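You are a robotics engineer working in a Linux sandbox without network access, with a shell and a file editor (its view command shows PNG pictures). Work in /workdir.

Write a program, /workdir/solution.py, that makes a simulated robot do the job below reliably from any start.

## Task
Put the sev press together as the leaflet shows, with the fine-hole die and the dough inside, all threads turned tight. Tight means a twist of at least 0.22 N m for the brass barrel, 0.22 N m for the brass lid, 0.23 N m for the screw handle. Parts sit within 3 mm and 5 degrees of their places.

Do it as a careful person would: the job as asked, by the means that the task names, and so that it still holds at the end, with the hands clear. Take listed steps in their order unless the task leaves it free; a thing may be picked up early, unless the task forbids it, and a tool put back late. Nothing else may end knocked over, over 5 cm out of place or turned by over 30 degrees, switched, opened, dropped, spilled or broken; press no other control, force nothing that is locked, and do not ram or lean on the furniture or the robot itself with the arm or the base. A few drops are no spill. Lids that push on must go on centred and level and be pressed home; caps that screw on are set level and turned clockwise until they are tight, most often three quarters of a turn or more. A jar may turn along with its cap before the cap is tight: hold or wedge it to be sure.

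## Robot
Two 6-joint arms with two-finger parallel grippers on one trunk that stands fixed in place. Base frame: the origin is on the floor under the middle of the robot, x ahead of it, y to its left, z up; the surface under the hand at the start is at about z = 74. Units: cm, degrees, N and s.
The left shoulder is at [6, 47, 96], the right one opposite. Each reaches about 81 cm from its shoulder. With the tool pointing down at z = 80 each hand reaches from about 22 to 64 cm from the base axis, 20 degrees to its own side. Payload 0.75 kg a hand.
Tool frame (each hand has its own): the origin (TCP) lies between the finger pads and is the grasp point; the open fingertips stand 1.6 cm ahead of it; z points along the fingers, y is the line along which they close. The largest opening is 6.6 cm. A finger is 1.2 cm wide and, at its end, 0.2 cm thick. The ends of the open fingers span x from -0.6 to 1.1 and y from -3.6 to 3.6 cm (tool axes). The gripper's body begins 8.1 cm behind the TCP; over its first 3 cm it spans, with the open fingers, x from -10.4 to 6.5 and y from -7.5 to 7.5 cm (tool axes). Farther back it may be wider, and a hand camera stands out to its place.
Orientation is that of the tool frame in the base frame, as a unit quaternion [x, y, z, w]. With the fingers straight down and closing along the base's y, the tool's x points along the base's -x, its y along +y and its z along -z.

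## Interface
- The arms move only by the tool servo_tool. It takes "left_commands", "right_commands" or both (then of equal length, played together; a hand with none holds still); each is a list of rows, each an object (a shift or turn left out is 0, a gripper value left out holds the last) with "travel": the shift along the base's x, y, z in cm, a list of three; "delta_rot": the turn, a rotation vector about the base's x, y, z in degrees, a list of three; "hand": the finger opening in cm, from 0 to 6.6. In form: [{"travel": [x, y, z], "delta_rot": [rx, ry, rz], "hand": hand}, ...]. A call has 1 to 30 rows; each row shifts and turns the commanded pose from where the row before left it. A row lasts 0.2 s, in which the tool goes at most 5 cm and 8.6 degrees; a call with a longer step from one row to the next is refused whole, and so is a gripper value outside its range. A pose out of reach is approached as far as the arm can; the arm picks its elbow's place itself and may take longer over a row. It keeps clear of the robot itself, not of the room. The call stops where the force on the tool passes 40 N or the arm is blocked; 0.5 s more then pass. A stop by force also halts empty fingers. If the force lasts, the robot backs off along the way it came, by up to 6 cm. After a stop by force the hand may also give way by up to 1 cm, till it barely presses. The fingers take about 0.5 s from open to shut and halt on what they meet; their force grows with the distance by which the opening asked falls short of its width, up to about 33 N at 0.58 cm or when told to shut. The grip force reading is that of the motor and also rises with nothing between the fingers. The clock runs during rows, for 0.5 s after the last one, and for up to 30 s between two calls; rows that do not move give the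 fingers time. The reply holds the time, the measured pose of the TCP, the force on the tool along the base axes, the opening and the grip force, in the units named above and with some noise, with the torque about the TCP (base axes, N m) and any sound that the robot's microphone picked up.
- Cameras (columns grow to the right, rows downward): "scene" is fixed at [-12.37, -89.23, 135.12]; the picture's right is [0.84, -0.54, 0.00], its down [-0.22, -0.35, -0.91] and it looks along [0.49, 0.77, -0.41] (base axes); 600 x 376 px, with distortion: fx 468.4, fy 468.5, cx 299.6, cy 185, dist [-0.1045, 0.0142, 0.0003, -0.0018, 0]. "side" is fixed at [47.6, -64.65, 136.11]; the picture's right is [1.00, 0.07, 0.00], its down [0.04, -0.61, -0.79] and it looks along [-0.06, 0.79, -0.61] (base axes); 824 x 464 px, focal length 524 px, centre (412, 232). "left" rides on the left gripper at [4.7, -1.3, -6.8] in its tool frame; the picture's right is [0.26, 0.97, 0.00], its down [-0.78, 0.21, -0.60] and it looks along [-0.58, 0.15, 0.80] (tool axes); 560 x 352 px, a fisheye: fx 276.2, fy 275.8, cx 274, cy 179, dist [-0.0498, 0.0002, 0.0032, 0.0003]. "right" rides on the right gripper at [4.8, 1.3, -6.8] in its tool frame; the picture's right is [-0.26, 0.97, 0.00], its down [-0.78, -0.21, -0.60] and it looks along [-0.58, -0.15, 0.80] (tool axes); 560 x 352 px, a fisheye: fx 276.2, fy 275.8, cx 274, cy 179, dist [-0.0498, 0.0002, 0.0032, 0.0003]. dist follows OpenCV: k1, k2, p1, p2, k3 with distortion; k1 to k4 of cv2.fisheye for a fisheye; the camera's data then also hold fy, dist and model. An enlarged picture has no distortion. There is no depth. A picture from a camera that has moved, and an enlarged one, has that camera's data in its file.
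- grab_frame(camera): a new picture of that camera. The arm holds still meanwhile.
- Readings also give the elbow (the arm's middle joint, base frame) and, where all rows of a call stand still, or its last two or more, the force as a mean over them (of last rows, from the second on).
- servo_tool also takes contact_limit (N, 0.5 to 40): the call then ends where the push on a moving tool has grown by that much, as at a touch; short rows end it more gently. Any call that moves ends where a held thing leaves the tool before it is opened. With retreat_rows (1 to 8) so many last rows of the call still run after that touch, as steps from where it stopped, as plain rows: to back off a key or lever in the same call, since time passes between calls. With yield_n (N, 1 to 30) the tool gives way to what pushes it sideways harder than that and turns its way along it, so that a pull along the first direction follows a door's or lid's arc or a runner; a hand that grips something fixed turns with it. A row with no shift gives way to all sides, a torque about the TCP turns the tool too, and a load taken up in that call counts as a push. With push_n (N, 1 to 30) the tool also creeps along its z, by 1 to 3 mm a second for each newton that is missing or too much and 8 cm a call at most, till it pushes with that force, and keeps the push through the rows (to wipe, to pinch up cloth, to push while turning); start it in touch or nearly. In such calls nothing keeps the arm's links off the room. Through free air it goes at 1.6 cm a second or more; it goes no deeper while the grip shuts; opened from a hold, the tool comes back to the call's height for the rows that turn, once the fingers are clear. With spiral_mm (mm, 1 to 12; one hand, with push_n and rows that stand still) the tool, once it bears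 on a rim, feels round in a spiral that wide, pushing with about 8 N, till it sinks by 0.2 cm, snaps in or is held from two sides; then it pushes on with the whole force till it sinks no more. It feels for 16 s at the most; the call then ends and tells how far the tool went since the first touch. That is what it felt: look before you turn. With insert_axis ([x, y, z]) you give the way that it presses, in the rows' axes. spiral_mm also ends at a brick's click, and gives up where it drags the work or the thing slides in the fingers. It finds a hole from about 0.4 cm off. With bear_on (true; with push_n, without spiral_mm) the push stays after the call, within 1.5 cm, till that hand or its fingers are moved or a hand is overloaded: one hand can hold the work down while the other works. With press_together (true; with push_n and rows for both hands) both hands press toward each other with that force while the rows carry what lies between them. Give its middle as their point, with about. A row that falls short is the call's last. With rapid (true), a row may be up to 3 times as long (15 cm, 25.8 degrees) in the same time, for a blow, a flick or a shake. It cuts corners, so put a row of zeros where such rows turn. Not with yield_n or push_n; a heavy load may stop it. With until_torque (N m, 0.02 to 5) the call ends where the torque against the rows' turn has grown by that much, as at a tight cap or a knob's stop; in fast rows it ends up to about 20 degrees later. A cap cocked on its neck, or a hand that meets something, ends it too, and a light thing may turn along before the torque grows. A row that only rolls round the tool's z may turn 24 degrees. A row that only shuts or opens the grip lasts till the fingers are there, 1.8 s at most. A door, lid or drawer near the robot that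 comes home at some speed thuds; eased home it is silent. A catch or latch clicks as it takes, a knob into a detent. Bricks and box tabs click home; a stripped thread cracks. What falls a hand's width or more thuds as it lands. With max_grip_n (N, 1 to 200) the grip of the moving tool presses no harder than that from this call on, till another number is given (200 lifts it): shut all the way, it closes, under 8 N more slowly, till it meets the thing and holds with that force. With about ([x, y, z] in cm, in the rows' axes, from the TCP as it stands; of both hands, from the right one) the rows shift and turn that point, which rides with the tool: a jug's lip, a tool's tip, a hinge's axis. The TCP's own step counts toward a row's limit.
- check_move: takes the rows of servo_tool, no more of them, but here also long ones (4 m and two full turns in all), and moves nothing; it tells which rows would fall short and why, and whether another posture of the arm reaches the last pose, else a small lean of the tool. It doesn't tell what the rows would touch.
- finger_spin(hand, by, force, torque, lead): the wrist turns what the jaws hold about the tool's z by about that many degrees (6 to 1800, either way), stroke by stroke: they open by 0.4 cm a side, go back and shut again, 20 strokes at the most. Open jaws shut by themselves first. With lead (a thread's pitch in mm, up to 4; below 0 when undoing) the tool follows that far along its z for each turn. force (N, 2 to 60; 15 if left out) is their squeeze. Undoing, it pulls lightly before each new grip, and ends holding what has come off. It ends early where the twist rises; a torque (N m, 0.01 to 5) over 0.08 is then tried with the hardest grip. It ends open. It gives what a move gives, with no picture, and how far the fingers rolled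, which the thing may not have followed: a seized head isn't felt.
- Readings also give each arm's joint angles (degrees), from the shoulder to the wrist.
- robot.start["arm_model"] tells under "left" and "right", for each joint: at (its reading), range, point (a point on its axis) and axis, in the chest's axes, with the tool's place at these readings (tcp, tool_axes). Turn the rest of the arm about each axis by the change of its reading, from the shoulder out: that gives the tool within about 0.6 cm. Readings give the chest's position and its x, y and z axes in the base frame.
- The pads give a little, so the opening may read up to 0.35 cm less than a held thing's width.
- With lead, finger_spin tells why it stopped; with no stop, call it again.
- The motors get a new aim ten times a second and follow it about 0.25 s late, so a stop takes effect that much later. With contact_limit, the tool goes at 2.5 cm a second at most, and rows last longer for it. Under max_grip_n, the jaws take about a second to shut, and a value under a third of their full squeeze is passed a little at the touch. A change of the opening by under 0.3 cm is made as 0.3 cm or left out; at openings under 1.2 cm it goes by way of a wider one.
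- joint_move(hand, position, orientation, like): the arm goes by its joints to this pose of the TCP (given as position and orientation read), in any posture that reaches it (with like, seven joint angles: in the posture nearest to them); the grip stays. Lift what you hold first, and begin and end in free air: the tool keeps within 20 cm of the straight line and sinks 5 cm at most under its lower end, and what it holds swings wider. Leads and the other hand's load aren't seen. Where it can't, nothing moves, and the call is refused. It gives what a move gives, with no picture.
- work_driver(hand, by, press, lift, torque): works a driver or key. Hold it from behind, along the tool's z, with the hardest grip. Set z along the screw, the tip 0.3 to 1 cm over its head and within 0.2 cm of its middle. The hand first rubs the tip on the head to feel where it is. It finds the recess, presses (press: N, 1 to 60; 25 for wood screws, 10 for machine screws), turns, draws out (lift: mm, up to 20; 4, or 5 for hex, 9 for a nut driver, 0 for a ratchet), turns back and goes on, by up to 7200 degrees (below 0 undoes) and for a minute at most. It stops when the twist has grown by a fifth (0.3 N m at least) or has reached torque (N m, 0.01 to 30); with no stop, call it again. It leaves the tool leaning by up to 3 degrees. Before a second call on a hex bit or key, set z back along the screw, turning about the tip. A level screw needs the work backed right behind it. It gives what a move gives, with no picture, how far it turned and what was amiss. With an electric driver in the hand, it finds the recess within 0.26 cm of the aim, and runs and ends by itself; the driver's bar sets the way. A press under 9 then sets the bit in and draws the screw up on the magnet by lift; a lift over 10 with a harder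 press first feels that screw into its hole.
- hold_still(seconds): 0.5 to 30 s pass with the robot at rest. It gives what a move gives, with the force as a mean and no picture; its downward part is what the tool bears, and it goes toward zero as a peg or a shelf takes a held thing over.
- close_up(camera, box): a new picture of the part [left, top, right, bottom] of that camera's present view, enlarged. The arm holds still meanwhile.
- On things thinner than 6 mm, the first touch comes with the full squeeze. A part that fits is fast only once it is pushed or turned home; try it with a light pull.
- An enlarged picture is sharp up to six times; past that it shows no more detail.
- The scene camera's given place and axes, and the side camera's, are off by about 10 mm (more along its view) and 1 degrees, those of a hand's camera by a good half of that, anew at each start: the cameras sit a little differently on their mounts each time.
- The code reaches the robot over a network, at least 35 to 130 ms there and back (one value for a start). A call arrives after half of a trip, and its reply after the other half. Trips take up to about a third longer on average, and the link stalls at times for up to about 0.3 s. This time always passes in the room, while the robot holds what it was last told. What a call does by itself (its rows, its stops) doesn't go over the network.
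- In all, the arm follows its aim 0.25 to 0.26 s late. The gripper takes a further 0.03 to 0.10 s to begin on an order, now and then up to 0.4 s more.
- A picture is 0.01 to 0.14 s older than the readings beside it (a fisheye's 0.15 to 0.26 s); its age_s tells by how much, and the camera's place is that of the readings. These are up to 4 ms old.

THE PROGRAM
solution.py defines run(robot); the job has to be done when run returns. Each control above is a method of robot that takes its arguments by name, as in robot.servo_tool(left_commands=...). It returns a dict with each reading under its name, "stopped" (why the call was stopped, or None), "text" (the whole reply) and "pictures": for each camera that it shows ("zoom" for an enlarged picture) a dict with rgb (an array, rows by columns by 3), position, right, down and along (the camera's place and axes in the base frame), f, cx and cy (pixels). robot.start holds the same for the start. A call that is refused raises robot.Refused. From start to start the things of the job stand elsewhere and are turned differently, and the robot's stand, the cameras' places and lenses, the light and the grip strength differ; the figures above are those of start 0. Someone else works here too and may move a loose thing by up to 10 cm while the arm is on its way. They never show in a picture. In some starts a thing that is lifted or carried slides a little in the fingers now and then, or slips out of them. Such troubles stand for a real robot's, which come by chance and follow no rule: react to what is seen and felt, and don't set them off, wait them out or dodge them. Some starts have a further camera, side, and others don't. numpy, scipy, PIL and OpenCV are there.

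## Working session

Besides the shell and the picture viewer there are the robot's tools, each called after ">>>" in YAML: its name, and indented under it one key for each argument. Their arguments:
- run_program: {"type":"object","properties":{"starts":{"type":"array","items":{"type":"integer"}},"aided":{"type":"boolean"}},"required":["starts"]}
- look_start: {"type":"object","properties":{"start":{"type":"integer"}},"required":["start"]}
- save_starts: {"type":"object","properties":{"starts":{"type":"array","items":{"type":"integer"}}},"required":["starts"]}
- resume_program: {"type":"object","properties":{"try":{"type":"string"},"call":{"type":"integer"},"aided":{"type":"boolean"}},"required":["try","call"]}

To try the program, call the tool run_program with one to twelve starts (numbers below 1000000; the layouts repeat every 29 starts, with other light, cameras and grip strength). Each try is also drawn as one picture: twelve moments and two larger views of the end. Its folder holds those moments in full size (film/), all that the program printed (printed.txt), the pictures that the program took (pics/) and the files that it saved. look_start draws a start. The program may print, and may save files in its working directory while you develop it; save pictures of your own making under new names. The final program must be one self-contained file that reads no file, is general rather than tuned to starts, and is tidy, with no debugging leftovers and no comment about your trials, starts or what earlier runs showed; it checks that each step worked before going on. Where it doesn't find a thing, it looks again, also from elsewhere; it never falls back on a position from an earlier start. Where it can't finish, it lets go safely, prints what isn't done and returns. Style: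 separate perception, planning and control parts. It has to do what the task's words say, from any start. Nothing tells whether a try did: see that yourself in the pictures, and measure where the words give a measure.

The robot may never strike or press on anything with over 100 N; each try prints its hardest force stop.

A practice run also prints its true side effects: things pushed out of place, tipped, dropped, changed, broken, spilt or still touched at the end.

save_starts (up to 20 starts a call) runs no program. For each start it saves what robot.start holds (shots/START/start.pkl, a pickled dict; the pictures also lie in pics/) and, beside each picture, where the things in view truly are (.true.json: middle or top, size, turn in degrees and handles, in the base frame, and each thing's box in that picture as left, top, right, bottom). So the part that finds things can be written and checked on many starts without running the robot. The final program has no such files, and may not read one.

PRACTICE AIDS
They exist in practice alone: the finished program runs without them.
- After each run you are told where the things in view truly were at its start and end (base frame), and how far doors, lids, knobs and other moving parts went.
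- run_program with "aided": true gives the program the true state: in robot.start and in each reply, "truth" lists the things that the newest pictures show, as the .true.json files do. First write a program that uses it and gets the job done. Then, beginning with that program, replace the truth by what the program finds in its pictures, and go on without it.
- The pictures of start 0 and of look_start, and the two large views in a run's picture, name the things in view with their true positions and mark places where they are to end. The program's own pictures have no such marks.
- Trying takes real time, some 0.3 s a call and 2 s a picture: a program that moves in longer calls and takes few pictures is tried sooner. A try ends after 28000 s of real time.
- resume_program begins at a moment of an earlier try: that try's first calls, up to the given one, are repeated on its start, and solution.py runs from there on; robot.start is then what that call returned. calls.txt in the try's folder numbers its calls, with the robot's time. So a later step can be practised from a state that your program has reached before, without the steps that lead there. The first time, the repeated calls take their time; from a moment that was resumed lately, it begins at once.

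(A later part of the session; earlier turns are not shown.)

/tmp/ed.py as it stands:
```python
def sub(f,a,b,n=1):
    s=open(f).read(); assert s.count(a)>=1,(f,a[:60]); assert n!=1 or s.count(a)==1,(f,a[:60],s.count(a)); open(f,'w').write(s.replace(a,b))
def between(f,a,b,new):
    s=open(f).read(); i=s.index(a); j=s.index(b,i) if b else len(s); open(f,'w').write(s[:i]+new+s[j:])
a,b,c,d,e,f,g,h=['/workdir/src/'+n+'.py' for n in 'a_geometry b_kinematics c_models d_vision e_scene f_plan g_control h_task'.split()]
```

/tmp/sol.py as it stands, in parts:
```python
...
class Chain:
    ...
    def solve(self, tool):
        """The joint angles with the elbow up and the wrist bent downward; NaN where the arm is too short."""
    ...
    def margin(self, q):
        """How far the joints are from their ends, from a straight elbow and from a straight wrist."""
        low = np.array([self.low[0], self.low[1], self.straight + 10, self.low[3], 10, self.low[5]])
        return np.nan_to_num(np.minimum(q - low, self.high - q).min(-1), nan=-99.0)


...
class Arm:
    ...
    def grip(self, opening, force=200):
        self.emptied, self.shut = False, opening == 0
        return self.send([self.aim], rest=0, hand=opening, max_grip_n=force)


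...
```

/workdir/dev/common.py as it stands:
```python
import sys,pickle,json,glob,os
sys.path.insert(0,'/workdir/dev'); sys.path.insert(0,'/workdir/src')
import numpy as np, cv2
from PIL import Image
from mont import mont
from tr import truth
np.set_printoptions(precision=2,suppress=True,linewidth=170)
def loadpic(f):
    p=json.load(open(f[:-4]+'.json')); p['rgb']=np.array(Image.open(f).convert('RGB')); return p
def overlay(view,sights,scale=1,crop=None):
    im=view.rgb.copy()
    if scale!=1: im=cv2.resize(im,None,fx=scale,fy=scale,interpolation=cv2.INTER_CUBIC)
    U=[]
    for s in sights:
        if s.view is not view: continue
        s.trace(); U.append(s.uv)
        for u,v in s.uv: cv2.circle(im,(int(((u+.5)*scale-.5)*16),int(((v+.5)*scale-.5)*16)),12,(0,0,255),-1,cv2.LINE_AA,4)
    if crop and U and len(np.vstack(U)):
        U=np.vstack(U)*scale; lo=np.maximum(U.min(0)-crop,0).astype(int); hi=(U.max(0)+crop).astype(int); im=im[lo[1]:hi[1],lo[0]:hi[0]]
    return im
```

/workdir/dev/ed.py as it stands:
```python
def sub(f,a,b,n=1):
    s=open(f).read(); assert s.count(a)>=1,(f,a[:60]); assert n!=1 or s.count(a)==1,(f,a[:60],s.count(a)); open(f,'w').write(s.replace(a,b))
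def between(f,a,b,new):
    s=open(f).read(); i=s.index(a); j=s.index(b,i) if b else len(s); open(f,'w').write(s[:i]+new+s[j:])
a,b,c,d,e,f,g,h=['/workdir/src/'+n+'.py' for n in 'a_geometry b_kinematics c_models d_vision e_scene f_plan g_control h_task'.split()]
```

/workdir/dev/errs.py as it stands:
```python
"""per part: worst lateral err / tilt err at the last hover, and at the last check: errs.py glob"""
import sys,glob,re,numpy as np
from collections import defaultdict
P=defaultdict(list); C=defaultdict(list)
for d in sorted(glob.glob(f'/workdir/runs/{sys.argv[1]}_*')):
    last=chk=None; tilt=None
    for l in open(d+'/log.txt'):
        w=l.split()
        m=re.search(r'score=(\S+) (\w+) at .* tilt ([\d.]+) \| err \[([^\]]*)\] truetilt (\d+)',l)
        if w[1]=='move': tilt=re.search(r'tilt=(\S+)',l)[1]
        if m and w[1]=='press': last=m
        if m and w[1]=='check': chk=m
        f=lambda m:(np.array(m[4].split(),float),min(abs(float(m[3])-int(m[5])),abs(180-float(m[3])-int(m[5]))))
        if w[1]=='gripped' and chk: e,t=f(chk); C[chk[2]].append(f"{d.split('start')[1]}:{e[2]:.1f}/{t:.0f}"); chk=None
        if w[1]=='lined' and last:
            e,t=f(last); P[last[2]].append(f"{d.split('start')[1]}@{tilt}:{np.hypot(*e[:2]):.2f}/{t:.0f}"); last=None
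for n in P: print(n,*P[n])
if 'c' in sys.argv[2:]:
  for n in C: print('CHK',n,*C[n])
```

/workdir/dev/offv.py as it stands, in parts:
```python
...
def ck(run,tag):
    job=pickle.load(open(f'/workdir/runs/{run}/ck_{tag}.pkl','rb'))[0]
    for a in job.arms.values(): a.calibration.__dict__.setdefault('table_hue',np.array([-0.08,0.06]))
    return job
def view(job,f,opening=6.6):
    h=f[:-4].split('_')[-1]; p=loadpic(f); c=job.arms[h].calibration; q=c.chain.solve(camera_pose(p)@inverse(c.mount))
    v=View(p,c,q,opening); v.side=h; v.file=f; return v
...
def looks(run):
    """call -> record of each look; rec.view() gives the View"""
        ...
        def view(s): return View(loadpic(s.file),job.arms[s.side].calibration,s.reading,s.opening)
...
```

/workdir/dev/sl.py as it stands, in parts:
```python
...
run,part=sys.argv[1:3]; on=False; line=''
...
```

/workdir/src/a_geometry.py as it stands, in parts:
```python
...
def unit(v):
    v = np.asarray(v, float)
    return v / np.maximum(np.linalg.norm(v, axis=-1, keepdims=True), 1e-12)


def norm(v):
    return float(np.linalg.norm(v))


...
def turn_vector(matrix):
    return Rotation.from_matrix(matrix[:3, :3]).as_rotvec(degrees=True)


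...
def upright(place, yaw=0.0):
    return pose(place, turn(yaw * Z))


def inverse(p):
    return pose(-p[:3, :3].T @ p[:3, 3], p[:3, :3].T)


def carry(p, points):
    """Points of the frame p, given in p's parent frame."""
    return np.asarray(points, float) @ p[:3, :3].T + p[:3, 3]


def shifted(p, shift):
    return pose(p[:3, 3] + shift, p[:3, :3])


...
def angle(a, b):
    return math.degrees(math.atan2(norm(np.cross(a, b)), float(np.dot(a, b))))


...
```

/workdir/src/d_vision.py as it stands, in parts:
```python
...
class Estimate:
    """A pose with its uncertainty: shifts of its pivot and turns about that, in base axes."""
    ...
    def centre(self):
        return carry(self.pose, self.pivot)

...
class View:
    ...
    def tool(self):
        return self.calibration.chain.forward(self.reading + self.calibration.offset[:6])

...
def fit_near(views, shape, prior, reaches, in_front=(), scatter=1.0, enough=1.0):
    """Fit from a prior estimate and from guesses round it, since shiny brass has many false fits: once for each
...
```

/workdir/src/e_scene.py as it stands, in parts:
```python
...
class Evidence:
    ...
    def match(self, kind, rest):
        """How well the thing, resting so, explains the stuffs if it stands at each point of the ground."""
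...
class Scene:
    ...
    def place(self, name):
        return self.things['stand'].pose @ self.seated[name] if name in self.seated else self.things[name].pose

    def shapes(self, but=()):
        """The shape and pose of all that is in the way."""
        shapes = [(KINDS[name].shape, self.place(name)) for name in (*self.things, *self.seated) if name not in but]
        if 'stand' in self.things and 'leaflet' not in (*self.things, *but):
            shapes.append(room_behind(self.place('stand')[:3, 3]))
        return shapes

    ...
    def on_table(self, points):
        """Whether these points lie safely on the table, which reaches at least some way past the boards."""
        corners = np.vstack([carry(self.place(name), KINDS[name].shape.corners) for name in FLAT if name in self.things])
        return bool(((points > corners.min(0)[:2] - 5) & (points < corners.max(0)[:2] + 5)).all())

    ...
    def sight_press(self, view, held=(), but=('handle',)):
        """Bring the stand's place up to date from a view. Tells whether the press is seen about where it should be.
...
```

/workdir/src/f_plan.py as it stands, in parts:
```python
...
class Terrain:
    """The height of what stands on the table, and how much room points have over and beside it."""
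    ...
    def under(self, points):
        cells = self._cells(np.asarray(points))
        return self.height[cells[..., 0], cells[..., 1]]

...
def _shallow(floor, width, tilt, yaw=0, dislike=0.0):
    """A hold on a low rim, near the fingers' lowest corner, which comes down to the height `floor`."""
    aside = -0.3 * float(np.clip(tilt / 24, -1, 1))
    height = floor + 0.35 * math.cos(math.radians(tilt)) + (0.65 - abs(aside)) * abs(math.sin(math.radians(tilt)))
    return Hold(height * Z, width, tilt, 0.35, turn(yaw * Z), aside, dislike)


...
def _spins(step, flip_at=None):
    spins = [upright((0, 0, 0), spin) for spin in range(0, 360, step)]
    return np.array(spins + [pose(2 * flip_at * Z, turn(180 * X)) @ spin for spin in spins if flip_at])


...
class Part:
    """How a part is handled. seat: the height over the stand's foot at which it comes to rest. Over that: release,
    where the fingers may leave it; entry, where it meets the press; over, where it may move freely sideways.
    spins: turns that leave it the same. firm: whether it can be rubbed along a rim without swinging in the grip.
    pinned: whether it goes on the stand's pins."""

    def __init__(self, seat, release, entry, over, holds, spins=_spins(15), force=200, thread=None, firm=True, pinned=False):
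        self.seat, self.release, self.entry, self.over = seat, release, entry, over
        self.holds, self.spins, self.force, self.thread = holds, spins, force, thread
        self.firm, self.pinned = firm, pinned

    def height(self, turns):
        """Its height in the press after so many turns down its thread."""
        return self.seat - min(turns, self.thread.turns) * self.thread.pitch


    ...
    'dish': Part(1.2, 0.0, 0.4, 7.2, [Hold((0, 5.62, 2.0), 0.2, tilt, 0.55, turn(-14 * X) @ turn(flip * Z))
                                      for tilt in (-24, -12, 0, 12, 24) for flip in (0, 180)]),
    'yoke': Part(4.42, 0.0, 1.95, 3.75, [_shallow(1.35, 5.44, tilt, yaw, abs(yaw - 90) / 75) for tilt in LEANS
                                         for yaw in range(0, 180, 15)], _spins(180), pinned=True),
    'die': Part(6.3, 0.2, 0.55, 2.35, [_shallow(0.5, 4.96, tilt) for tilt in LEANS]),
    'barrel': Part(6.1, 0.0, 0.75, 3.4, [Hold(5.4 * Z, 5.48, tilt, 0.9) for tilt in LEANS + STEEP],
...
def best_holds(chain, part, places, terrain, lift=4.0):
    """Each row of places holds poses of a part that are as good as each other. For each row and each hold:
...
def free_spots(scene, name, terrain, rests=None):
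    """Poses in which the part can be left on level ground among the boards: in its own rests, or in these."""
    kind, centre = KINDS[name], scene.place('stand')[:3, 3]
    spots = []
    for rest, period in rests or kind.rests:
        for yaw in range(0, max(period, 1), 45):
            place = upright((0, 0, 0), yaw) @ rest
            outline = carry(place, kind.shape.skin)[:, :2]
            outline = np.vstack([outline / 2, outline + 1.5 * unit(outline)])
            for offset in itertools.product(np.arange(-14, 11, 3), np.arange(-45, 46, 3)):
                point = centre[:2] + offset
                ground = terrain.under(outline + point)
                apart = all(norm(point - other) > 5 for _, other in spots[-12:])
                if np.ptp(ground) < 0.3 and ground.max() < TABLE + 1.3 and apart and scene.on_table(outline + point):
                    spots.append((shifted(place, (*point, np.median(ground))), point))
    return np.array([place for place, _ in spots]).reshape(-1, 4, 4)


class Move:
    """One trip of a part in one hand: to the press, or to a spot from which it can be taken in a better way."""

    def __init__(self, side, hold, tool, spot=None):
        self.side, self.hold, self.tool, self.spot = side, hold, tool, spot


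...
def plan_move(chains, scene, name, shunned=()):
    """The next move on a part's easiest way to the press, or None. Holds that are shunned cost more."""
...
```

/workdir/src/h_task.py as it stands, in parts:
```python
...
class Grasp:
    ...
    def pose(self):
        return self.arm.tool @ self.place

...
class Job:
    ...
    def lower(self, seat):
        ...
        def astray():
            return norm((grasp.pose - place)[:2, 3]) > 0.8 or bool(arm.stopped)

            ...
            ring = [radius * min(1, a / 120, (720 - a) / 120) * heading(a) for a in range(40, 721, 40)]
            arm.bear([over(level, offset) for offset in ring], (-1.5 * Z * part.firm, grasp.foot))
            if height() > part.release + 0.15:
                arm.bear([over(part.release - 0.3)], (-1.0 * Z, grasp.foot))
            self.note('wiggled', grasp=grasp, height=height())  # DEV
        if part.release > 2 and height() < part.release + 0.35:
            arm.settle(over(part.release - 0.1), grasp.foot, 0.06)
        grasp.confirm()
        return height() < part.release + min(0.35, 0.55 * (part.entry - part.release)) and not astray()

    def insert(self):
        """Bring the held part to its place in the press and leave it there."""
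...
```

>>> run_program:
  starts: [26,21,4,5,6,10]
  aided: true

```text
start 26: the program did not end by itself; ended at 2397 s after 1508 calls; force stops 0; side effects: none; picture: runs/040_start26/film.png
truly, at the start (base frame, cm): press stand middle [56.8, 0.6, 77.2], turned -96.0 degrees; catch dish middle [51.3, 32.2, 76.3], turned -92.0 degrees; brass yoke middle [68.6, 32.6, 76.0], turned 172.0 degrees; fine-hole die middle [36.9, 43.5, 74.7], turned -120.0 degrees; dough roll middle [60.9, -34.5, 76.8], turned 176.0 degrees; brass piston middle [52.0, -17.0, 76.7], turned -90.0 degrees; brass barrel middle [37.0, -28.4, 77.0], turned -160.0 degrees; brass lid middle [51.3, -26.5, 77.0], turned -90.0 degrees; screw handle middle [42.4, -15.8, 76.2], turned -81.0 degrees; barrel board middle [52.5, -22.0, 76.1], turned -90.0 degrees; star die middle [39.8, 25.0, 75.7], turned -92.0 degrees; die board middle [51.7, 28.7, 74.5], turned -92.0 degrees; napkin middle [50.6, -57.9, 75.5], its own corners [[53.2, -55.4, 74.0], [57.6, -61.4, 75.9], [52.0, -71.0, 74.1], [39.5, -48.9, 74.1]], 38% lying open
truly, at the end (base frame, cm): press stand middle [56.8, 0.7, 77.2], turned -96.0 degrees; catch dish middle [56.7, 0.7, 76.5], turned -66.0 degrees; brass yoke middle [56.8, 0.7, 79.6], turned 84.0 degrees; fine-hole die middle [56.7, 0.7, 81.0], turned 157.0 degrees; dough roll middle [56.8, 0.6, 83.3], turned 172.0 degrees; brass piston middle [56.8, 0.6, 87.8], turned -147.0 degrees; brass barrel middle [56.8, 0.7, 83.9], turned -112.0 degrees; brass lid middle [56.8, 0.7, 89.2], turned -129.0 degrees; screw handle middle [56.8, 0.7, 93.6], turned -174.0 degrees; leaflet middle [83.7, 4.3, 87.3], turned -95.0 degrees; barrel board middle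 [52.5, -22.0, 76.1], turned -90.0 degrees; die board middle [51.7, 28.7, 74.5], turned -92.0 degrees; star die middle [39.8, 25.0, 75.7], turned -92.0 degrees; napkin middle [50.6, -57.9, 75.5], its own corners [[53.2, -55.4, 74.0], [57.6, -61.4, 75.9], [52.0, -71.0, 74.1], [39.5, -48.9, 74.1]], 38% lying open
169 Trying again: the dish would not go in.
WATCHDOG
Current thread 0x00007ff4ff7966c0 (most recent call first):
  File "/workdir/dev/watchdog.py", line 10 in watch

Thread 0x00007ff5176aa780 (most recent call first):
  File "/workdir/dev/watchdog.py", line 19 in f
  File "/workdir/dev/devkit.py", line 17 in g
  File "/workdir/src/g_control.py", line 71 in send
  File "/workdir/src/g_control.py", line 126 in follow
  File "/workdir/src/g_control.py", line 133 in glide
  File "/workdir/src/h_task.py", line 423 in grip_screwed
  File "/workdir/src/h_task.py", line 461 in screw
  File "/workdir/src/h_task.py", line 481 in tighten
  File "/workdir/src/h_task.py", line 550 in install
  File "/workdir/dev/devjob.py", line 77 in install
  File "/workdir/src/h_task.py", line 573 in run
  File "/workdir/dev/devjob.py", line 83 in full
  File "solution.py", line 4 in run
  File "<frozen runpy>", line 88 in _run_code
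  File "<frozen runpy>", line 203 in _run_module_as_main

start 21: the program ran to its end; ended at 681 s after 430 calls; force stops 0; side effects: none; picture: runs/040_start21/film.png
truly, at the start (base frame, cm): press stand middle [51.7, -3.1, 77.2], turned -102.0 degrees; catch dish middle [46.7, 25.6, 76.3], turned -83.0 degrees; brass yoke middle [58.5, 23.5, 76.2], turned -83.0 degrees; fine-hole die middle [39.6, 39.4, 74.7], turned -90.0 degrees; dough roll middle [54.0, -41.0, 76.8], turned 127.0 degrees; brass piston middle [47.0, -22.0, 76.7], turned -90.0 degrees; brass barrel middle [58.1, -21.4, 78.0], turned 15.0 degrees; brass lid middle [46.3, -31.5, 77.0], turned -90.0 degrees; screw handle middle [34.8, 3.3, 75.2], turned -6.0 degrees; barrel board middle [47.5, -27.0, 76.1], turned -90.0 degrees; star die middle [36.4, 16.8, 75.7], turned -83.0 degrees; die board middle [47.6, 22.2, 74.5], turned -83.0 degrees
truly, at the end (base frame, cm): press stand middle [51.7, -3.1, 77.2], turned -102.0 degrees; catch dish middle [51.7, -3.1, 76.5], turned -11.0 degrees; brass yoke middle [51.8, -3.1, 79.6], turned -102.0 degrees; fine-hole die middle [51.8, -3.1, 81.0], turned 162.0 degrees; dough roll middle [54.0, -41.0, 76.8], turned 127.0 degrees; brass piston middle [47.0, -22.0, 76.7], turned -90.0 degrees; brass barrel middle [58.1, -21.4, 78.0], turned 15.0 degrees; brass lid middle [46.3, -31.5, 77.0], turned -90.0 degrees; screw handle middle [34.8, 3.3, 75.2], turned -6.0 degrees; napkin middle [45.6, -62.9, 75.5], its own corners [[48.2, -60.4, 74.0], [52.6, -66.4, 75.9], [47.0, -76.0, 74.1], [34.5, -53.9, 74.1]], 38% lying open; barrel board middle [47.5, -27.0, 76.1], turned -90.0 degrees; star die middle [36.3, 16.7, 75.7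], turned -83.0 degrees; die board middle [47.6, 22.2, 74.5], turned -83.0 degrees
177 Trying again: the dish would not go in.
322 Trying again: there is no way to take the barrel.
339 Trying again: there is no way to take the barrel.
354 Trying again: there is no way to take the barrel.
369 Trying again: there is no way to take the barrel.
384 Trying again: there is no way to take the barrel.
399 Trying again: there is no way to take the barrel.
414 Trying again: there is no way to take the barrel.
429 Giving up: the barrel could not be fitted.
430 Not done: barrel, dough, piston, lid, handle.

start 4: the program ran to its end; ended at 1694 s after 967 calls; force stops 0; side effects: none; picture: runs/040_start4/film.png
truly, at the start (base frame, cm): press stand middle [48.6, 5.1, 77.2], turned -83.0 degrees; catch dish middle [48.0, 32.5, 76.3], turned -90.0 degrees; brass yoke middle [59.5, 29.0, 76.2], turned -90.0 degrees; fine-hole die middle [34.0, 8.9, 74.7], turned 3.0 degrees; dough roll middle [32.2, -24.2, 76.8], turned -16.0 degrees; brass piston middle [47.0, -17.0, 76.7], turned -90.0 degrees; brass barrel middle [58.0, -35.8, 77.0], turned -73.0 degrees; brass lid middle [46.3, -26.5, 77.0], turned -90.0 degrees; screw handle middle [35.1, -9.0, 75.2], turned -94.0 degrees; barrel board middle [47.5, -22.0, 76.1], turned -90.0 degrees; star die middle [36.7, 25.0, 75.7], turned -90.0 degrees; die board middle [48.5, 29.0, 74.5], turned -90.0 degrees
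truly, at the end (base frame, cm): press stand middle [48.6, 5.1, 77.2], turned -83.0 degrees; catch dish middle [48.7, 5.1, 76.5], turned 8.0 degrees; brass yoke middle [48.6, 5.1, 79.6], turned -83.0 degrees; fine-hole die middle [48.5, 5.2, 81.0], turned -56.0 degrees; dough roll middle [48.4, 5.3, 83.3], turned 119.0 degrees; brass piston middle [48.5, 5.1, 87.8], turned 7.0 degrees; brass barrel middle [48.6, 5.1, 83.9], turned -96.0 degrees; brass lid middle [48.6, 5.1, 89.2], turned -130.0 degrees; screw handle middle [48.6, 5.1, 93.6], turned 106.0 degrees; napkin middle [45.7, -57.9, 75.5], its own corners [[48.2, -55.4, 74.0], [52.6, -61.4, 75.9], [47.0, -71.0, 74.1], [34.5, -48.9, 74.1]], 38% lying open; star die middle [36.7, 25.0, 75.7], turned -90.0 degrees; die board middle [48.5, 29.0, 74.5], turned -90.0 degrees; barrel board middle [47.5, -22.0, 76.1], turned -90.0 degrees
48 Trying again: the dish is not where it was.
967 The press is put together.

start 5: the program ran to its end; ended at 1335 s after 796 calls; force stops 0; side effects: none; picture: runs/040_start5/film.png
truly, at the start (base frame, cm): press stand middle [43.2, -4.9, 77.2], turned -84.0 degrees; catch dish middle [41.9, 21.8, 76.3], turned -89.0 degrees; brass yoke middle [53.4, 18.4, 76.2], turned -89.0 degrees; fine-hole die middle [41.8, 11.4, 75.7], turned -157.0 degrees; dough roll middle [55.5, -4.3, 76.8], turned -49.0 degrees; brass piston middle [42.2, -27.7, 76.7], turned -92.0 degrees; brass barrel middle [50.6, -28.9, 78.0], turned -109.0 degrees; brass lid middle [41.2, -37.2, 77.0], turned -92.0 degrees; screw handle middle [32.8, -7.7, 75.2], turned -136.0 degrees; star die middle [30.6, 14.2, 75.7], turned -89.0 degrees; die board middle [42.4, 18.3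, 74.5], turned -89.0 degrees; barrel board middle [42.5, -32.7, 76.1], turned -92.0 degrees
truly, at the end (base frame, cm): press stand middle [43.1, -4.9, 77.2], turned -84.0 degrees; catch dish middle [43.1, -4.8, 76.5], turned -4.0 degrees; brass yoke middle [43.2, -4.9, 79.6], turned -84.0 degrees; fine-hole die middle [43.2, -5.0, 81.0], turned 159.0 degrees; dough roll middle [43.1, -4.9, 83.3], turned -68.0 degrees; brass barrel middle [43.2, -4.9, 83.9], turned -168.0 degrees; brass lid middle [43.2, -4.9, 89.2], turned 157.0 degrees; screw handle middle [43.2, -4.9, 93.6], turned 54.0 degrees; barrel board middle [42.5, -32.7, 76.1], turned -92.0 degrees; napkin middle [40.6, -67.9, 75.5], its own corners [[43.2, -65.4, 74.0], [47.6, -71.4, 75.9], [42.0, -81.0, 74.1], [29.5, -58.9, 74.1]], 38% lying open; die board middle [42.4, 18.3, 74.5], turned -89.0 degrees; star die middle [30.6, 14.2, 75.7], turned -89.0 degrees
522 Trying again: the handle left the fingers.
796 The press is put together.

start 6: the program ran to its end; ended at 1198 s after 626 calls; force stops 0; side effects: none; picture: runs/040_start6/film.png
truly, at the start (base frame, cm): press stand middle [43.7, 9.5, 77.2], turned -111.0 degrees; catch dish middle [43.0, 37.5, 76.3], turned -90.0 degrees; brass yoke middle [54.5, 34.0, 76.2], turned -90.0 degrees; fine-hole die middle [32.1, 47.2, 75.2], turned -167.0 degrees; dough roll middle [27.3, 0.2, 76.8], turned 77.0 degrees; brass piston middle [42.0, -12.0, 76.7], turned -90.0 degrees; brass barrel middle [42.6, -31.7, 77.0], turned -21.0 degrees; brass lid middle [41.3, -21.5, 77.0], turned -90.0 degrees; screw handle middle [26.1, -12.4, 75.0], turned 145.0 degrees; star die middle [31.7, 30.0, 75.7], turned -90.0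 degrees; die board middle [43.5, 34.0, 74.5], turned -90.0 degrees; barrel board middle [42.5, -17.0, 76.1], turned -90.0 degrees; leaflet middle [70.4, 10.1, 87.3], turned -91.0 degrees
truly, at the end (base frame, cm): press stand middle [43.7, 9.5, 77.2], turned -112.0 degrees; catch dish middle [43.8, 9.5, 76.5], turned 37.0 degrees; brass yoke middle [43.7, 9.6, 79.6], turned 68.0 degrees; fine-hole die middle [43.8, 9.6, 81.0], turned 99.0 degrees; dough roll middle [43.8, 9.5, 83.3], turned 133.0 degrees; brass piston middle [43.7, 9.7, 87.8], turned -4.0 degrees; brass barrel middle [43.7, 9.6, 83.9], turned -141.0 degrees; brass lid middle [43.7, 9.6, 89.2], turned 161.0 degrees; screw handle middle [43.7, 9.6, 93.6], turned 86.0 degrees; napkin middle [40.6, -52.9, 75.5], its own corners [[43.2, -50.4, 74.0], [47.6, -56.4, 75.9], [42.0, -66.0, 74.1], [29.5, -43.9, 74.1]], 38% lying open; star die middle [31.7, 30.0, 75.7], turned -90.0 degrees; die board middle [43.5, 34.0, 74.5], turned -90.0 degrees; barrel board middle [42.5, -17.0, 76.1], turned -90.0 degrees
301 Trying again: the piston is not where it was.
334 Trying again: the piston can not be put in as it is held.
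626 The press is put together.

start 10: the program ran to its end; ended at 1272 s after 685 calls; force stops 0; side effects: none; picture: runs/040_start10/film.png
truly, at the start (base frame, cm): press stand middle [45.7, 11.8, 77.2], turned -90.0 degrees; catch dish middle [45.7, 40.1, 76.3], turned -90.0 degrees; brass yoke middle [57.3, 36.7, 76.2], turned -90.0 degrees; fine-hole die middle [33.6, 20.3, 74.7], turned -147.0 degrees; dough roll middle [55.6, -25.6, 76.8], turned -98.0 degrees; brass piston middle [47.0, -7.0, 76.7], turned -90.0 degrees; brass barrel middle [56.8, -11.9, 78.0], turned 166.0 degrees; brass lid middle [46.3, -16.5, 77.0], turned -90.0 degrees; screw handle middle [40.6, -6.6, 76.2], turned -54.0 degrees; star die middle [34.5, 32.5, 75.7], turned -90.0 degrees; barrel board middle [47.5, -12.0, 76.1], turned -90.0 degrees; die board middle [46.3, 36.6, 74.5], turned -90.0 degrees; leaflet middle [77.6, 15.3, 87.3], turned -94.0 degrees
truly, at the end (base frame, cm): press stand middle [45.7, 11.8, 77.2], turned -90.0 degrees; catch dish middle [45.7, 11.8, 76.5], turned 7.0 degrees; brass yoke middle [45.7, 11.9, 79.6], turned 90.0 degrees; fine-hole die middle [45.7, 11.9, 81.0], turned -112.0 degrees; dough roll middle [45.9, 11.8, 83.3], turned -127.0 degrees; brass piston middle [45.7, 11.8, 87.8], turned -147.0 degrees; brass barrel middle [45.7, 11.9, 83.9], turned -143.0 degrees; brass lid middle [45.7, 11.9, 89.2], turned -163.0 degrees; screw handle middle [45.7, 11.9, 93.6], turned 162.0 degrees; star die middle [34.5, 32.5, 75.7], turned -90.0 degrees; napkin middle [45.6, -47.9, 75.5], its own corners [[48.2, -45.4, 74.0], [52.6, -51.4, 75.9], [47.0, -61.0, 74.1], [34.5, -38.9, 74.1]], 38% lying open; die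 board middle [46.3, 36.6, 74.5], turned -90.0 degrees
402 Trying again: the lid left the fingers.
685 The press is put together.
```

```bash
cd /workdir; cat dev/sl.py | head -30; python dev/errs.py 040; grep CK runs/040_start26/log.txt | tr '\n' ' '; grep -h FOUND runs/040_*/log.txt; python dev/sl.py 040_start26 dish | cut -c1-170 | head -50
```

```text
"""compact log view: sl.py run part"""
import sys,re
run,part=sys.argv[1:3]; on=False; line=''
for l in open(f'/workdir/runs/{run}/log.txt'):
    l=l.rstrip(); w=l.split()
    if w[0]=='CK': on=w[1]==part or part=='all'; on and print('\n'+l,end=''); continue
    if not on: continue
    g=lambda k:(re.search(k+r'=(\[[^\]]*\]|\([^)]*\)|\S+)',l) or [0,''])[1]
    e=re.search(r'err \[([^\]]*)\] truetilt (\d+)',l); sq=lambda s:re.sub(r'\s+',' ',s).strip()
    t=re.search(r' tilt ([\d.]+)',l)
    E=f' e[{sq(e[1])}] t{float(t[1]):.0f}/{e[2]}' if e else ''
    if w[0]=='TEXT':
        if 'out of reach' in l: print(' !reach',end='')
        elif 'torque' not in l: print(' !'+l[10:70],end='')
    elif w[1]=='stroke': print(f"\n{w[0]} S {g('side')[0]}{g('tilt')} {g('arc')}+{g('lead')}:",end='')
    elif w[1]=='screwed': print(f" ({g('score')} dz{e[1].split()[2] if e else ''})",end='')
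    elif w[1]=='slip': print(f" slip{float(g('slip')):.0f}({g('score')})",end='')
    elif w[1]=='twist': print(f" {float(g('went')):.0f}{'*'*(g('stop')=='True')}",end='')
    elif w[1]=='gripped': print(f" g{g('opening')}",end='')
    elif w[1] in('at','lined'): pass
    elif w[1] in('lowered','wiggled','put'): print(f" {w[1][:3]}{g('height')}",end='')
    elif w[1] in('check','held','press'): print(f" {w[0] if w[1]!='press' else ''}{w[1][0]}{g('score')}{E if w[1]!='held' or 'inh' in sys.argv else ''}",end='')
    elif w[1]=='inspect': print(f"\n{w[0]} insp {g('score')} off{sq(g('off'))} lean{g('lean')}{E}",end='')
    else: print('\n'+l[:110],end='')
print()
dish 10@0:0.12/1 21@0:0.18/2 21@0:0.20/1 21@0:0.18/4 21@0:0.14/5 21@0:0.12/0 26@12:0.16/3 26@12:0.16/3 26@12:0.08/3 26@12:0.10/3 26@0:0.05/1 4@0:0.05/0 5@0:0.15/1 6@0:0.08/0
yoke 10@0:0.14/1 10@0:0.08/1 21@36:0.14/2 26@36:0.07/0 4@24:0.09/0 5@24:0.15/1 5@24:0.16/3 6@0:0.16/2
die 10@0:0.18/1 21@36:0.07/0 26@36:0.06/2 4@12:0.11/3 5@24:0.10/4 6@0:0.05/0
barrel 10@60:0.13/1 10@60:0.09/1 26@36:0.03/1 4@36:0.11/1 5@48:0.36/1 6@48:0.09/0
dough 10@48:0.07/1 26@36:0.19/2 4@36:0.12/1 5@36:0.27/3 6@0:0.09/1
piston 10@36:0.16/0 26@36:0.11/1 4@36:0.19/0 5@12:0.27/0 6@0:0.08/1
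lid 10@48:0.10/0 26@36:0.17/0 4@36:0.09/1 5@12:0.18/1 6@36:0.10/1
handle 10@66:0.09/0 26@54:0.01/1 4@54:0.14/0 5@54:0.11/0 6@54:0.02/0
CK dish call 44 t 70.5 CK yoke call 242 t 350.2 CK die call 291 t 428.9 CK barrel call 326 t 474.8 CK dough call 665 t 1016.3 CK piston call 726 t 1081.2 CK lid call 779 t 1148.3 CK handle call 1058 t 1644.4 FOUND dis:0.53/0.2/0 yok:0.62/0.1/0 die:0.66/0.2/0 bar:0.61/0.2/1 dou:0.76/0.3/0 pis:0.72/0.1/0 lid:0.71/0.2/0 han:0.57/0.2/-0
FOUND dis:0.54/0.2/0 yok:0.62/0.2/0 die:0.66/0.2/7 bar:0.54/0.1/-2 dou:0.76/0.3/0 pis:0.63/0.1/0 lid:0.63/0.2/0 han:0.62/0.1/-1
FOUND dis:0.53/0.4/0 yok:0.55/0.4/1 die:0.68/0.6/5 bar:0.43/0.4/-1 dou:0.85/0.3/0 pis:0.67/0.2/0 lid:0.67/0.3/0 han:0.59/0.2/-1
FOUND dis:0.54/0.2/0 yok:0.58/0.2/0 die:0.62/0.2/0 bar:0.68/0.1/-1 dou:0.75/0.1/0 pis:0.75/0.1/0 lid:0.59/0.1/0 han:0.57/0.1/-0
FOUND dis:0.52/0.2/0 yok:0.59/0.3/0 die:0.55/0.2/0 bar:0.69/0.3/-1 dou:0.77/0.1/0 pis:0.71/0.2/0 lid:0.50/0.3/0 han:0.59/0.1/0
FOUND dis:0.55/0.2/0 yok:0.64/0.2/0 die:0.64/0.3/-0 bar:0.68/0.3/-1 dou:0.83/0.2/0 pis:0.74/0.2/0 lid:0.71/0.3/0 han:0.62/0.2/2

CK dish call 44 t 70.5
44 move side=left tilt=12 hop=False cost=1.38 48c0.64 e[-0.41 0.17 0.02] t0/0 52c0.53 e[-0.4 0.27 0.] t0/0 g0.19 56h0.51 61h0.55 p-0.90 e[0.17 0.14 0.19] t1/2
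63 peek score=0.70 shift=[6.36 6.36 0.5 ] worth=18.42 dish at [ 6.71  6.34 11.33] tilt 0.6 | err [0.11 0.14 0. 70h0.53 p-0.85 e[0.14 -0.05 0.15] t1/3 72h0.53 p-0.83 e[0.1
87 peek score=0.72 shift=[6.36 6.36 0.5 ] worth=16.85 dish at [ 6.31  6.15 10.94] tilt 1.2 | err [0.11 0.15 0. 97h0.53 p-0.83 e[0.08 -0.04 0.2] t1/3 101h0.53 p-0.78 e[0.1
122 peek score=0.70 shift=[6.36 6.36 0.5 ] worth=20.51 dish at [ 6.51  6.85 10.57] tilt 0.9 | err [0.11 0.15 0 129h0.51 p-0.84 e[0.1 0.02 0.07] t0/3 134h0.53 p-0.84 e[0.0
149 peek score=0.67 shift=[6.36 6.36 0.5 ] worth=18.04 dish at [ 6.6   6.26 10.84] tilt 1.0 | err [0.1  0.06 0 153h0.52 p-0.78 e[0.08 0.03 0.17] t1/3 155h0.52 p-0.84 e[0.
169 PRINT Trying again: the dish would not go in. 172h0.53 174h0.53 put0.30
190 move side=left tilt=0 hop=False cost=1.29 193c0.58 e[-0.25 -0.16 0.29] t1/0 196c0.55 e[-0.21 -0.12 -0.] t0/0 g0.22 200h0.51 210h0.50 p-0.76 e[-0.17 -0.03 0.05] t2/2
212 peek score=0.79 shift=[1.77 1.77 0.5 ] worth=17.70 dish at [ 1.84  1.56 11.02] tilt 2.0 | err [-0.06 -0.04 222h0.53 p-0.66 e[-0.09 -0.04 0.09] t0/1 228h0.54 p-0.48 e[
242 insp (0.55, 0.57) off[0. 0. 0.] lean0.00 e[0.1 0. 0.05] t0/0
```

```bash
cd /workdir && python - <<'E'
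import sys; sys.path.insert(0,'dev')
from ed import *
sub('/workdir/dev/sl.py',"    elif w[1]=='inspect'","    elif w[1]=='peek': print(f\" PEEK{g('score')} {sq(g('shift'))}{E}\",end='')\n    elif w[1]=='inspect'")
E
grep -h "lowered\|wiggled\|TEXT\|lined" runs/040_start26/log.txt | head -14 | cut -c1-150; echo; grep -h "lowered\|wiggled\|TEXT\|lined" runs/040_start21/log.txt | head -16 | cut -c1-150; grep -h "lowered.*dish\|wiggled.*dish" runs/039_start{21,26}/log.txt runs/040_start{4,5,6,10}/log.txt | cut -c1-120
```

```text
73 lined up  dish at [-0.04 -0.01  3.65] tilt 0.2
74 lowered height=0.36 dish at [ 0.21 -0.13  2.91] tilt 0.7
76 wiggled height=0.30 dish at [ 0.08 -0.06  2.85] tilt 0.3
78 wiggled height=0.29 dish at [ 0.12 -0.05  2.84] tilt 0.2
107 lined up  dish at [-0.01 -0.04  3.48] tilt 0.9
108 lowered height=0.39 dish at [ 0.35 -0.01  2.94] tilt 0.7
110 wiggled height=0.33 dish at [0.2  0.13 2.88] tilt 0.7
112 wiggled height=0.29 dish at [0.19 0.08 2.84] tilt 0.4
134 lined up  dish at [-0.02 -0.02  3.69] tilt 0.1
135 lowered height=0.34 dish at [ 0.   -0.08  2.89] tilt 0.7
137 wiggled height=0.31 dish at [-0.01 -0.04  2.86] tilt 0.6
139 wiggled height=0.29 dish at [-0.02  0.    2.84] tilt 0.6
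162 lined up  dish at [0.1  0.03 3.41] tilt 0.6
163 lowered height=0.32 dish at [-0.02 -0.12  2.87] tilt 0.5

70 lined up  dish at [ 0.   -0.    3.55] tilt 0.3
71 lowered height=0.29 dish at [ 0.12 -0.15  2.84] tilt 0.5
73 wiggled height=0.26 dish at [ 0.14 -0.15  2.81] tilt 0.5
75 wiggled height=0.25 dish at [ 0.14 -0.13  2.8 ] tilt 0.3
111 lined up  dish at [ 0.15 -0.11  3.67] tilt 0.9
112 lowered height=0.49 dish at [ 0.06 -0.16  3.04] tilt 0.5
114 wiggled height=0.46 dish at [-0.08 -0.1   3.01] tilt 0.3
116 wiggled height=0.49 dish at [-0.01 -0.29  3.04] tilt 0.4
149 lined up  dish at [0.01 0.08 3.51] tilt 0.3
150 lowered height=0.65 dish at [-0.12 -0.32  3.2 ] tilt 0.7
152 wiggled height=0.60 dish at [-0.1  -0.38  3.15] tilt 0.7
154 wiggled height=0.61 dish at [-0.09 -0.39  3.16] tilt 0.8
170 lined up  dish at [-0.01  0.02  3.24] tilt 0.5
171 lowered height=0.59 dish at [ 0.08 -0.07  3.14] tilt 0.3
173 wiggled height=0.62 dish at [ 0.16 -0.19  3.17] tilt 0.7
175 wiggled height=0.58 dish at [ 0.09 -0.18  3.13] tilt 0.1
79 lowered height=0.47 dish at [ 0.17 -0.17  3.02] tilt 0.9
81 wiggled height=0.24 dish at [-0.09 -0.2   2.79] tilt 0.5
83 wiggled height=0.24 dish at [-0.14 -0.27  2.79] tilt 0.4
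98 lowered height=0.46 dish at [ 0.29 -0.14  3.01] tilt 0.9
100 wiggled height=0.32 dish at [ 0.16 -0.16  2.87] tilt 1.0
102 wiggled height=0.29 dish at [ 0.12 -0.24  2.84] tilt 0.6
117 lowered height=0.61 dish at [ 0.12 -0.3   3.16] tilt 0.9
119 wiggled height=0.49 dish at [-0.05 -0.16  3.04] tilt 0.3
121 wiggled height=0.48 dish at [ 0.   -0.17  3.03] tilt 0.3
136 lowered height=0.52 dish at [-0.02 -0.29  3.07] tilt 1.0
138 wiggled height=0.49 dish at [ 0.   -0.32  3.04] tilt 1.0
140 wiggled height=0.45 dish at [-0.05 -0.23  3.  ] tilt 0.4
212 lowered height=-0.06 dish at [0.05 0.06 2.49] tilt 0.3
82 lowered height=0.32 dish at [ 0.12 -0.13  2.87] tilt 0.6
84 wiggled height=0.24 dish at [0.05 0.01 2.79] tilt 0.1
86 wiggled height=0.25 dish at [0.05 0.05 2.8 ] tilt 0.4
100 lowered height=0.32 dish at [ 0.13 -0.17  2.87] tilt 0.6
102 wiggled height=0.25 dish at [ 0.06 -0.13  2.8 ] tilt 0.4
104 wiggled height=0.28 dish at [ 0.15 -0.12  2.83] tilt 0.6
116 lowered height=0.27 dish at [ 0.05 -0.11  2.82] tilt 0.3
118 wiggled height=0.23 dish at [ 0.02 -0.01  2.78] tilt 0.5
120 wiggled height=0.24 dish at [0.08 0.03 2.79] tilt 0.4
141 lowered height=0.20 dish at [0.02 0.09 2.75] tilt 0.4
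143 wiggled height=0.17 dish at [-0.07  0.09  2.72] tilt 0.3
145 wiggled height=0.16 dish at [-0.03  0.    2.71] tilt 0.4
100 lowered height=-0.02 dish at [0.02 0.05 2.53] tilt 0.2
85 lowered height=0.12 dish at [-0.11 -0.    2.67] tilt 0.1
76 lowered height=0.06 dish at [ 0.28 -0.13  2.61] tilt 0.7
75 lowered height=0.10 dish at [ 0.19 -0.29  2.65] tilt 0.9
```

```bash
cd /workdir && cat > dev/t3.py <<'E'
from offv import *
import re
opts=[(0.25,0.08,0.25,1.5,5,1.5),(0.25,0.08,0.25,4,5,3),(0.2,0.05,0.2,5,5,5)]
A=[]
for run in ['040_start26','040_start21','040_start10','040_start4','040_start5','040_start6','039_start20','039_start13','039_start15','039_start16','038_start1','038_start7']:
    L=looks(run); log={}
    for l in open(f'/workdir/runs/{run}/log.txt'):
        m=re.match(r'(\d+) peek score=(\S+) .* dish at',l)
        m=m or re.match(r'(\d+) press score=(0\S+) dish at',l)
        if m: log[int(m[1])]=1
    for c in list(log)[:4:2] if '040' in run else list(log)[-1:]:
        r=L[c]; v=r.view(); hold=r.grasp[2]; guess=inverse(hold.tool); tool=v.tool; out=[]; sc=r.scene
        sc.sight_press(v,[(DISH,Estimate(tool@r.grasp[1]))]); t=r.T['catch dish']; true=np.array(t['centre'])-[*r.T['press stand']['centre'][:2],74]
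        for o in opts:
            prior=Estimate(tool@guess,o,carry(inverse(guess),hold.pinch),tool[:3,:3])
            held,score=fit_near([v],DISH,prior,(8,16)*12)
            d=inverse(tool)@held.pose@hold.tool
            e=carry(held.pose,1.35*Z)-sc.place('stand')[:3,3]-true
            out.append(f"{score:.2f} {turn_vector(d).round(0)} e{e.round(2)} t{angle(held.pose[:3,2],Z):.0f}"); A.append([*e,angle(held.pose[:3,2],Z)-t['tilt']])
        print(run[9:],c,'T',t['tilt'],*out,sep='|')
A=np.array(A).reshape(-1,len(opts),4); print(np.sqrt((A**2).mean(0)))
E
cd dev && timeout 570 python t3.py | tr -s ' '
```

```text
26|63|T|3|0.54 [-1. 1. -0.] e[0.12 0.12 0.21] t0|0.54 [-2. 1. 0.] e[0.12 0.12 0.22] t0|0.54 [-1. 1. 0.] e[0.12 0.12 0.2 ] t0
26|122|T|3|0.55 [-1. 3. -0.] e[0.13 0.12 0.13] t1|0.55 [-2. 3. 0.] e[0.12 0.12 0.15] t0|0.53 [-1. 3. 0.] e[0.13 0.12 0.13] t0
21|60|T|2|0.49 [0. 1. 1.] e[ 0.17 -0.09 0.04] t0|0.50 [0. 1. 2.] e[ 0.17 -0.1 0.04] t1|0.49 [0. 1. 3.] e[ 0.18 -0.12 0.02] t1
21|123|T|3|0.49 [0. 1. 1.] e[ 0.17 -0.05 0.08] t3|0.48 [0. 1. 2.] e[ 0.17 -0.05 0.08] t3|0.48 [0. 1. 4.] e[ 0.18 -0.09 0.06] t2
10|59|T|1|0.54 [-1. 1. 1.] e[ 0.14 -0.16 -0.25] t0|0.55 [-1. 1. 2.] e[ 0.14 -0.16 -0.27] t0|0.55 [-1. 1. 3.] e[ 0.15 -0.16 -0.27] t0
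4|80|T|0|0.53 [-1. 0. -1.] e[ 0.03 -0.01 -0.09] t0|0.53 [-1. 0. -3.] e[ 0.04 -0.01 -0.1 ] t0|0.54 [-1. 1. -4.] e[ 0.05 -0.02 -0.11] t0
4|92|T|0|0.50 [-1. -0. -1.] e[ 0.02 -0. -0.06] t0|0.51 [-1. 0. -3.] e[ 0.03 -0. -0.06] t0|0.51 [-1. 1. -5.] e[ 0.06 -0.03 -0.09] t0
5|62|T|1|0.57 [ 0. -1. 0.] e[ 0.02 -0.13 0.02] t0|0.58 [ 0. -1. 1.] e[ 0.03 -0.13 0.01] t0|0.54 [ 0. -1. 2.] e[ 0.07 -0.17 -0.04] t1
6|64|T|1|0.56 [-1. 0. -1.] e[ 0.06 -0.13 -0.04] t0|0.57 [-1. 1. -3.] e[ 0.07 -0.13 -0.04] t0|0.57 [-1. 1. -5.] e[ 0.09 -0.14 -0.07] t0
20|96|T|0|0.62 [0. 0. 0.] e[ 0.05 0.04 -0.11] t0|0.62 [0. 0. 1.] e[ 0.05 0.04 -0.12] t0|0.57 [ 0. -0. 2.] e[-0.02 0.01 -0.19] t1
13|94|T|1|0.57 [-0. 1. -0.] e[ 0.02 -0.04 0.01] t1|0.57 [-0. 1. -1.] e[ 0.02 -0.04 0.01] t1|0.54 [-0. 1. -1.] e[ 0.03 -0.04 0.01] t1
15|71|T|1|0.62 [-0. -0. 0.] e[ 0.17 0.18 -0. ] t1|0.67 [ 0. -2. 2.] e[-0.02 0.07 0.03] t1|0.60 [ 0. -2. 5.] e[ 0.02 0.01 -0.01] t2
16|93|T|2|0.46 [-0. -1. 0.] e[ 0.16 -0.05 -0.11] t1|0.49 [-1. -1. 1.] e[ 0.13 -0.06 -0.08] t1|0.49 [-1. -0. 2.] e[ 0.11 -0.06 -0.04] t2
1|70|T|1|0.55 [-1. 0. -0.] e[-0.04 -0.08 -0.02] t1|0.55 [-1. 1. -1.] e[ 0.18 -0.04 -0.12] t1|0.55 [-1. 1. -1.] e[ 0.17 -0.04 -0.11] t1
7|105|T|1|0.51 [ 1. -1. -1.] e[-0.11 -0.02 0.02] t0|0.52 [ 1. -1. -4.] e[-0.12 -0.01 0.03] t0|0.50 [ 1. -0. -6.] e[-0.11 -0.02 0.02] t0
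[[0.11 0.1 0.11 1.11]
 [0.11 0.09 0.12 1.1 ]
 [0.11 0.1 0.12 1.08]]
```

```bash
cd /workdir && grep -h "move\|search\|PRINT" runs/039_start21/log.txt | sed -n 4,16p | cut -c1-120; cat > dev/t3.py <<'E'
from offv import *
job=ck('040_start21','barrel'); sc=job.scene; name='barrel'; part=PARTS[name]
print(sc.place(name).round(2))
terrain=Terrain(sc.shapes([name]))
for side,ch in job.chains.items():
    c,t=best_holds(ch,part,(sc.place(name)@part.spins)[None],terrain); print(side,dict(zip([h.tilt for h in part.holds],c[0].round(1).tolist())))
    tools=(sc.place(name)@part.spins)[:,None]@np.array([h.tool for h in part.holds]); q=ch.solve(tools); m=ch.margin(q); 
    ok=tools[...,2,2]<-0.3
    print(np.where(ok,m,-99).max(0).round(0))
spots=free_spots(sc,name,terrain); print(len(spots))
E
cd dev && timeout 570 python t3.py
```

```text
218 move side=left tilt=36 hop=False cost=2.71
261 move side=left tilt=36 hop=False cost=2.86
289 move side=right tilt=-90 hop=False cost=10.81
360 PRINT Trying again: the barrel could not be brought over its place.
380 move side=right tilt=24 hop=False cost=1.08
577 move side=right tilt=24 hop=False cost=1.05
631 move side=right tilt=24 hop=False cost=1.16
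667 move side=right tilt=24 hop=False cost=1.19
862 move side=right tilt=54 hop=False cost=2.79
1184 PRINT The press is put together.
[[ -0.24  -0.03   0.97  53.76]
 [  0.94   0.25   0.24 -22.49]
 [ -0.25   0.97  -0.04  78.17]
 [  0.     0.     0.     1.  ]]
left {-30: inf, -15: inf, 0: inf, 12: inf, 24: inf, 36: inf, 48: inf, -90: inf, -75: inf, -60: inf, -45: inf, 60: inf, 75: inf, 90: inf, 105: inf}
[-99. -99. -99. -99. -99. -99. -99. -99. -99. -99. -99. -99. -99. -99. -99.]
right {-30: inf, -15: inf, 0: inf, 12: inf, 24: inf, 36: inf, 48: inf, -90: 1.9, -75: inf, -60: inf, -45: inf, 60: inf, 75: inf, 90: inf, 105: 0.7}
[-99. -99. -99. -99. -99. -99. -99.   1. -99. -99. -99. -99. -99.  -0.  11.]
13
```

```bash
cd /workdir && python - <<'E'
import sys; sys.path.insert(0,'dev')
from ed import *
between(f,"    spots = []\n    for rest, period in rests","class Move:",'''    spots = []
    for rest, period in rests or kind.rests:
        for yaw in range(0, max(period, 1), 45):
            place, points = upright((0, 0, 0), yaw) @ rest, []
            outline = carry(place, kind.shape.skin)[:, :2]
            outline = np.vstack([outline / 2, outline + 1.5 * unit(outline)])
            for point in centre[:2] + list(itertools.product(np.arange(-14, 11, 3), np.arange(-45, 46, 3))):
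                ground = terrain.under(outline + point)
                apart = all(norm(point - other) > 5 for other in points)
                if np.ptp(ground) < 0.3 and ground.max() < TABLE + 1.3 and apart and scene.on_table(outline + point):
                    points.append(point)
                    spots.append(shifted(place, (*point, np.median(ground))))
    return np.array(spots).reshape(-1, 4, 4)


''')
sub(f,'''    spins: turns that leave it the same. firm: whether it can be rubbed along a rim without swinging in the grip.
    pinned: whether it goes on the stand's pins."""

    def __init__(self, seat, release, entry, over, holds, spins=_spins(15), force=200, thread=None, firm=True, pinned=False):
''','''    spins: turns that leave it the same. firm: whether it can be rubbed along a rim without swinging in the grip.
    pinned: whether it goes on the stand's pins. leeway: how much too high it may seem and yet be left there."""

    def __init__(self, seat, release, entry, over, holds, spins=_spins(15), force=200, thread=None, firm=True, pinned=False,
                 leeway=0.35):
''')
sub(f,"self.firm, self.pinned = firm, pinned","self.firm, self.pinned, self.leeway = firm, pinned, leeway")
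sub(f,"for tilt in (-24, -12, 0, 12, 24) for flip in (0, 180)]),","for tilt in (-24, -12, 0, 12, 24) for flip in (0, 180)], leeway=0.55),")
sub(f,"[_shallow(0.5, 4.96, tilt) for tilt in LEANS]),","[_shallow(0.5, 4.96, tilt) for tilt in LEANS], leeway=0.2),")
sub(h,"part.release + min(0.35, 0.55 * (part.entry - part.release)) and not astray()","part.release + part.leeway and not astray()")
E
cat > dev/t3.py <<'E'
from offv import *
import time
for run,name in [('040_start21','barrel'),('039_start20','handle'),('038_start8','handle'),('040_start26','barrel'),('040_start26','handle'),('040_start26','die'),('040_start26','dough')]:
    if not os.path.exists(f'/workdir/runs/{run}/ck_{name}.pkl'): continue
    job=ck(run,name); sc=job.scene; t0=time.process_time()
    n=len(free_spots(sc,name,Terrain(sc.shapes([name])))); t1=time.process_time()
    m=plan_move(job.chains,sc,name)
    print(run,name,n,f'{t1-t0:.1f}s {time.process_time()-t1:.1f}s',m and (m.side,m.hold.tilt,round(m.cost,1),m.spot is not None and (m.spot[:3,3].round(),m.spot[:3,2].round(1))))
E
cd dev && timeout 570 python t3.py; cd ..; python dev/sl.py 040_start6 piston | cut -c1-600;  grep -n "no way to take" -B3 runs/039_start20/log.txt | cut -c1-150 | head
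```

```text
040_start21 barrel 66 0.1s 1.2s ('right', 105, np.float64(6.8), (array([ 42., -12.,  77.]), array([-1. ,  0. , -0.1])))
039_start20 handle 208 0.2s 1.4s None
038_start8 handle 217 0.2s 1.4s None
040_start26 barrel 86 0.1s 0.1s ('right', 36, np.float64(2.5), False)
040_start26 handle 202 0.2s 0.1s ('right', 54, np.float64(2.9), False)
040_start26 die 20 0.0s 0.1s ('left', 36, np.float64(3.5), False)
040_start26 dough 86 0.1s 0.1s ('right', 36, np.float64(2.4), False)

CK piston call 296 t 544.8
296 move side=right tilt=36 hop=False cost=1.86 301c0.09 e[-6.75 1.31 -0.07] t0/0
301 PRINT Trying again: the piston is not where it was.
321 search what=piston point=[ 42.45 -11.83] found=['piston']
321 move side=right tilt=-30 hop=False cost=3.30 324c0.68 e[0.26 -0.05 -0.11] t0/0 329c0.65 e[0.21 -0.01 -0.07] t0/0 g1.30 334h0.58
334 PRINT Trying again: the piston can not be put in as it is held. 337h0.68 339h0.59 put0.28
356 move side=left tilt=0 hop=False cost=0.17 359c0.65 e[-0.03 -0.17 -0.1] t0/0 361c0.60 e[-0.06 -0.2 -0.06] t0/0 g1.30 367h0.60 372h0.68 p0.59 e[-0.07 -0.05 0.21] t1/3 376h0.66 p0.60 e[-0.04 -0.11 0.16] t0/2 378h0.68 p0.59 e[-0.08 -0.01 0.21] t1/2 low0.75
388 insp (0.73, 0.87) off[-0.08 -0.05 0.16] lean1.79 e[0. -0.01 -0.03] t0/0
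219-586 tight turns=3.34 stops=3
220-589 inspect score=(0.66, 0.67) off=[0. 0. 0.] lean=0.00 lid at [ 0.01 -0.01 15.23] tilt 0.0 | err [ 0.11 -0.01  0.03] truetilt 0
221-CK handle call 589 t 1062.2
222:589 PRINT Trying again: there is no way to take the handle.
```

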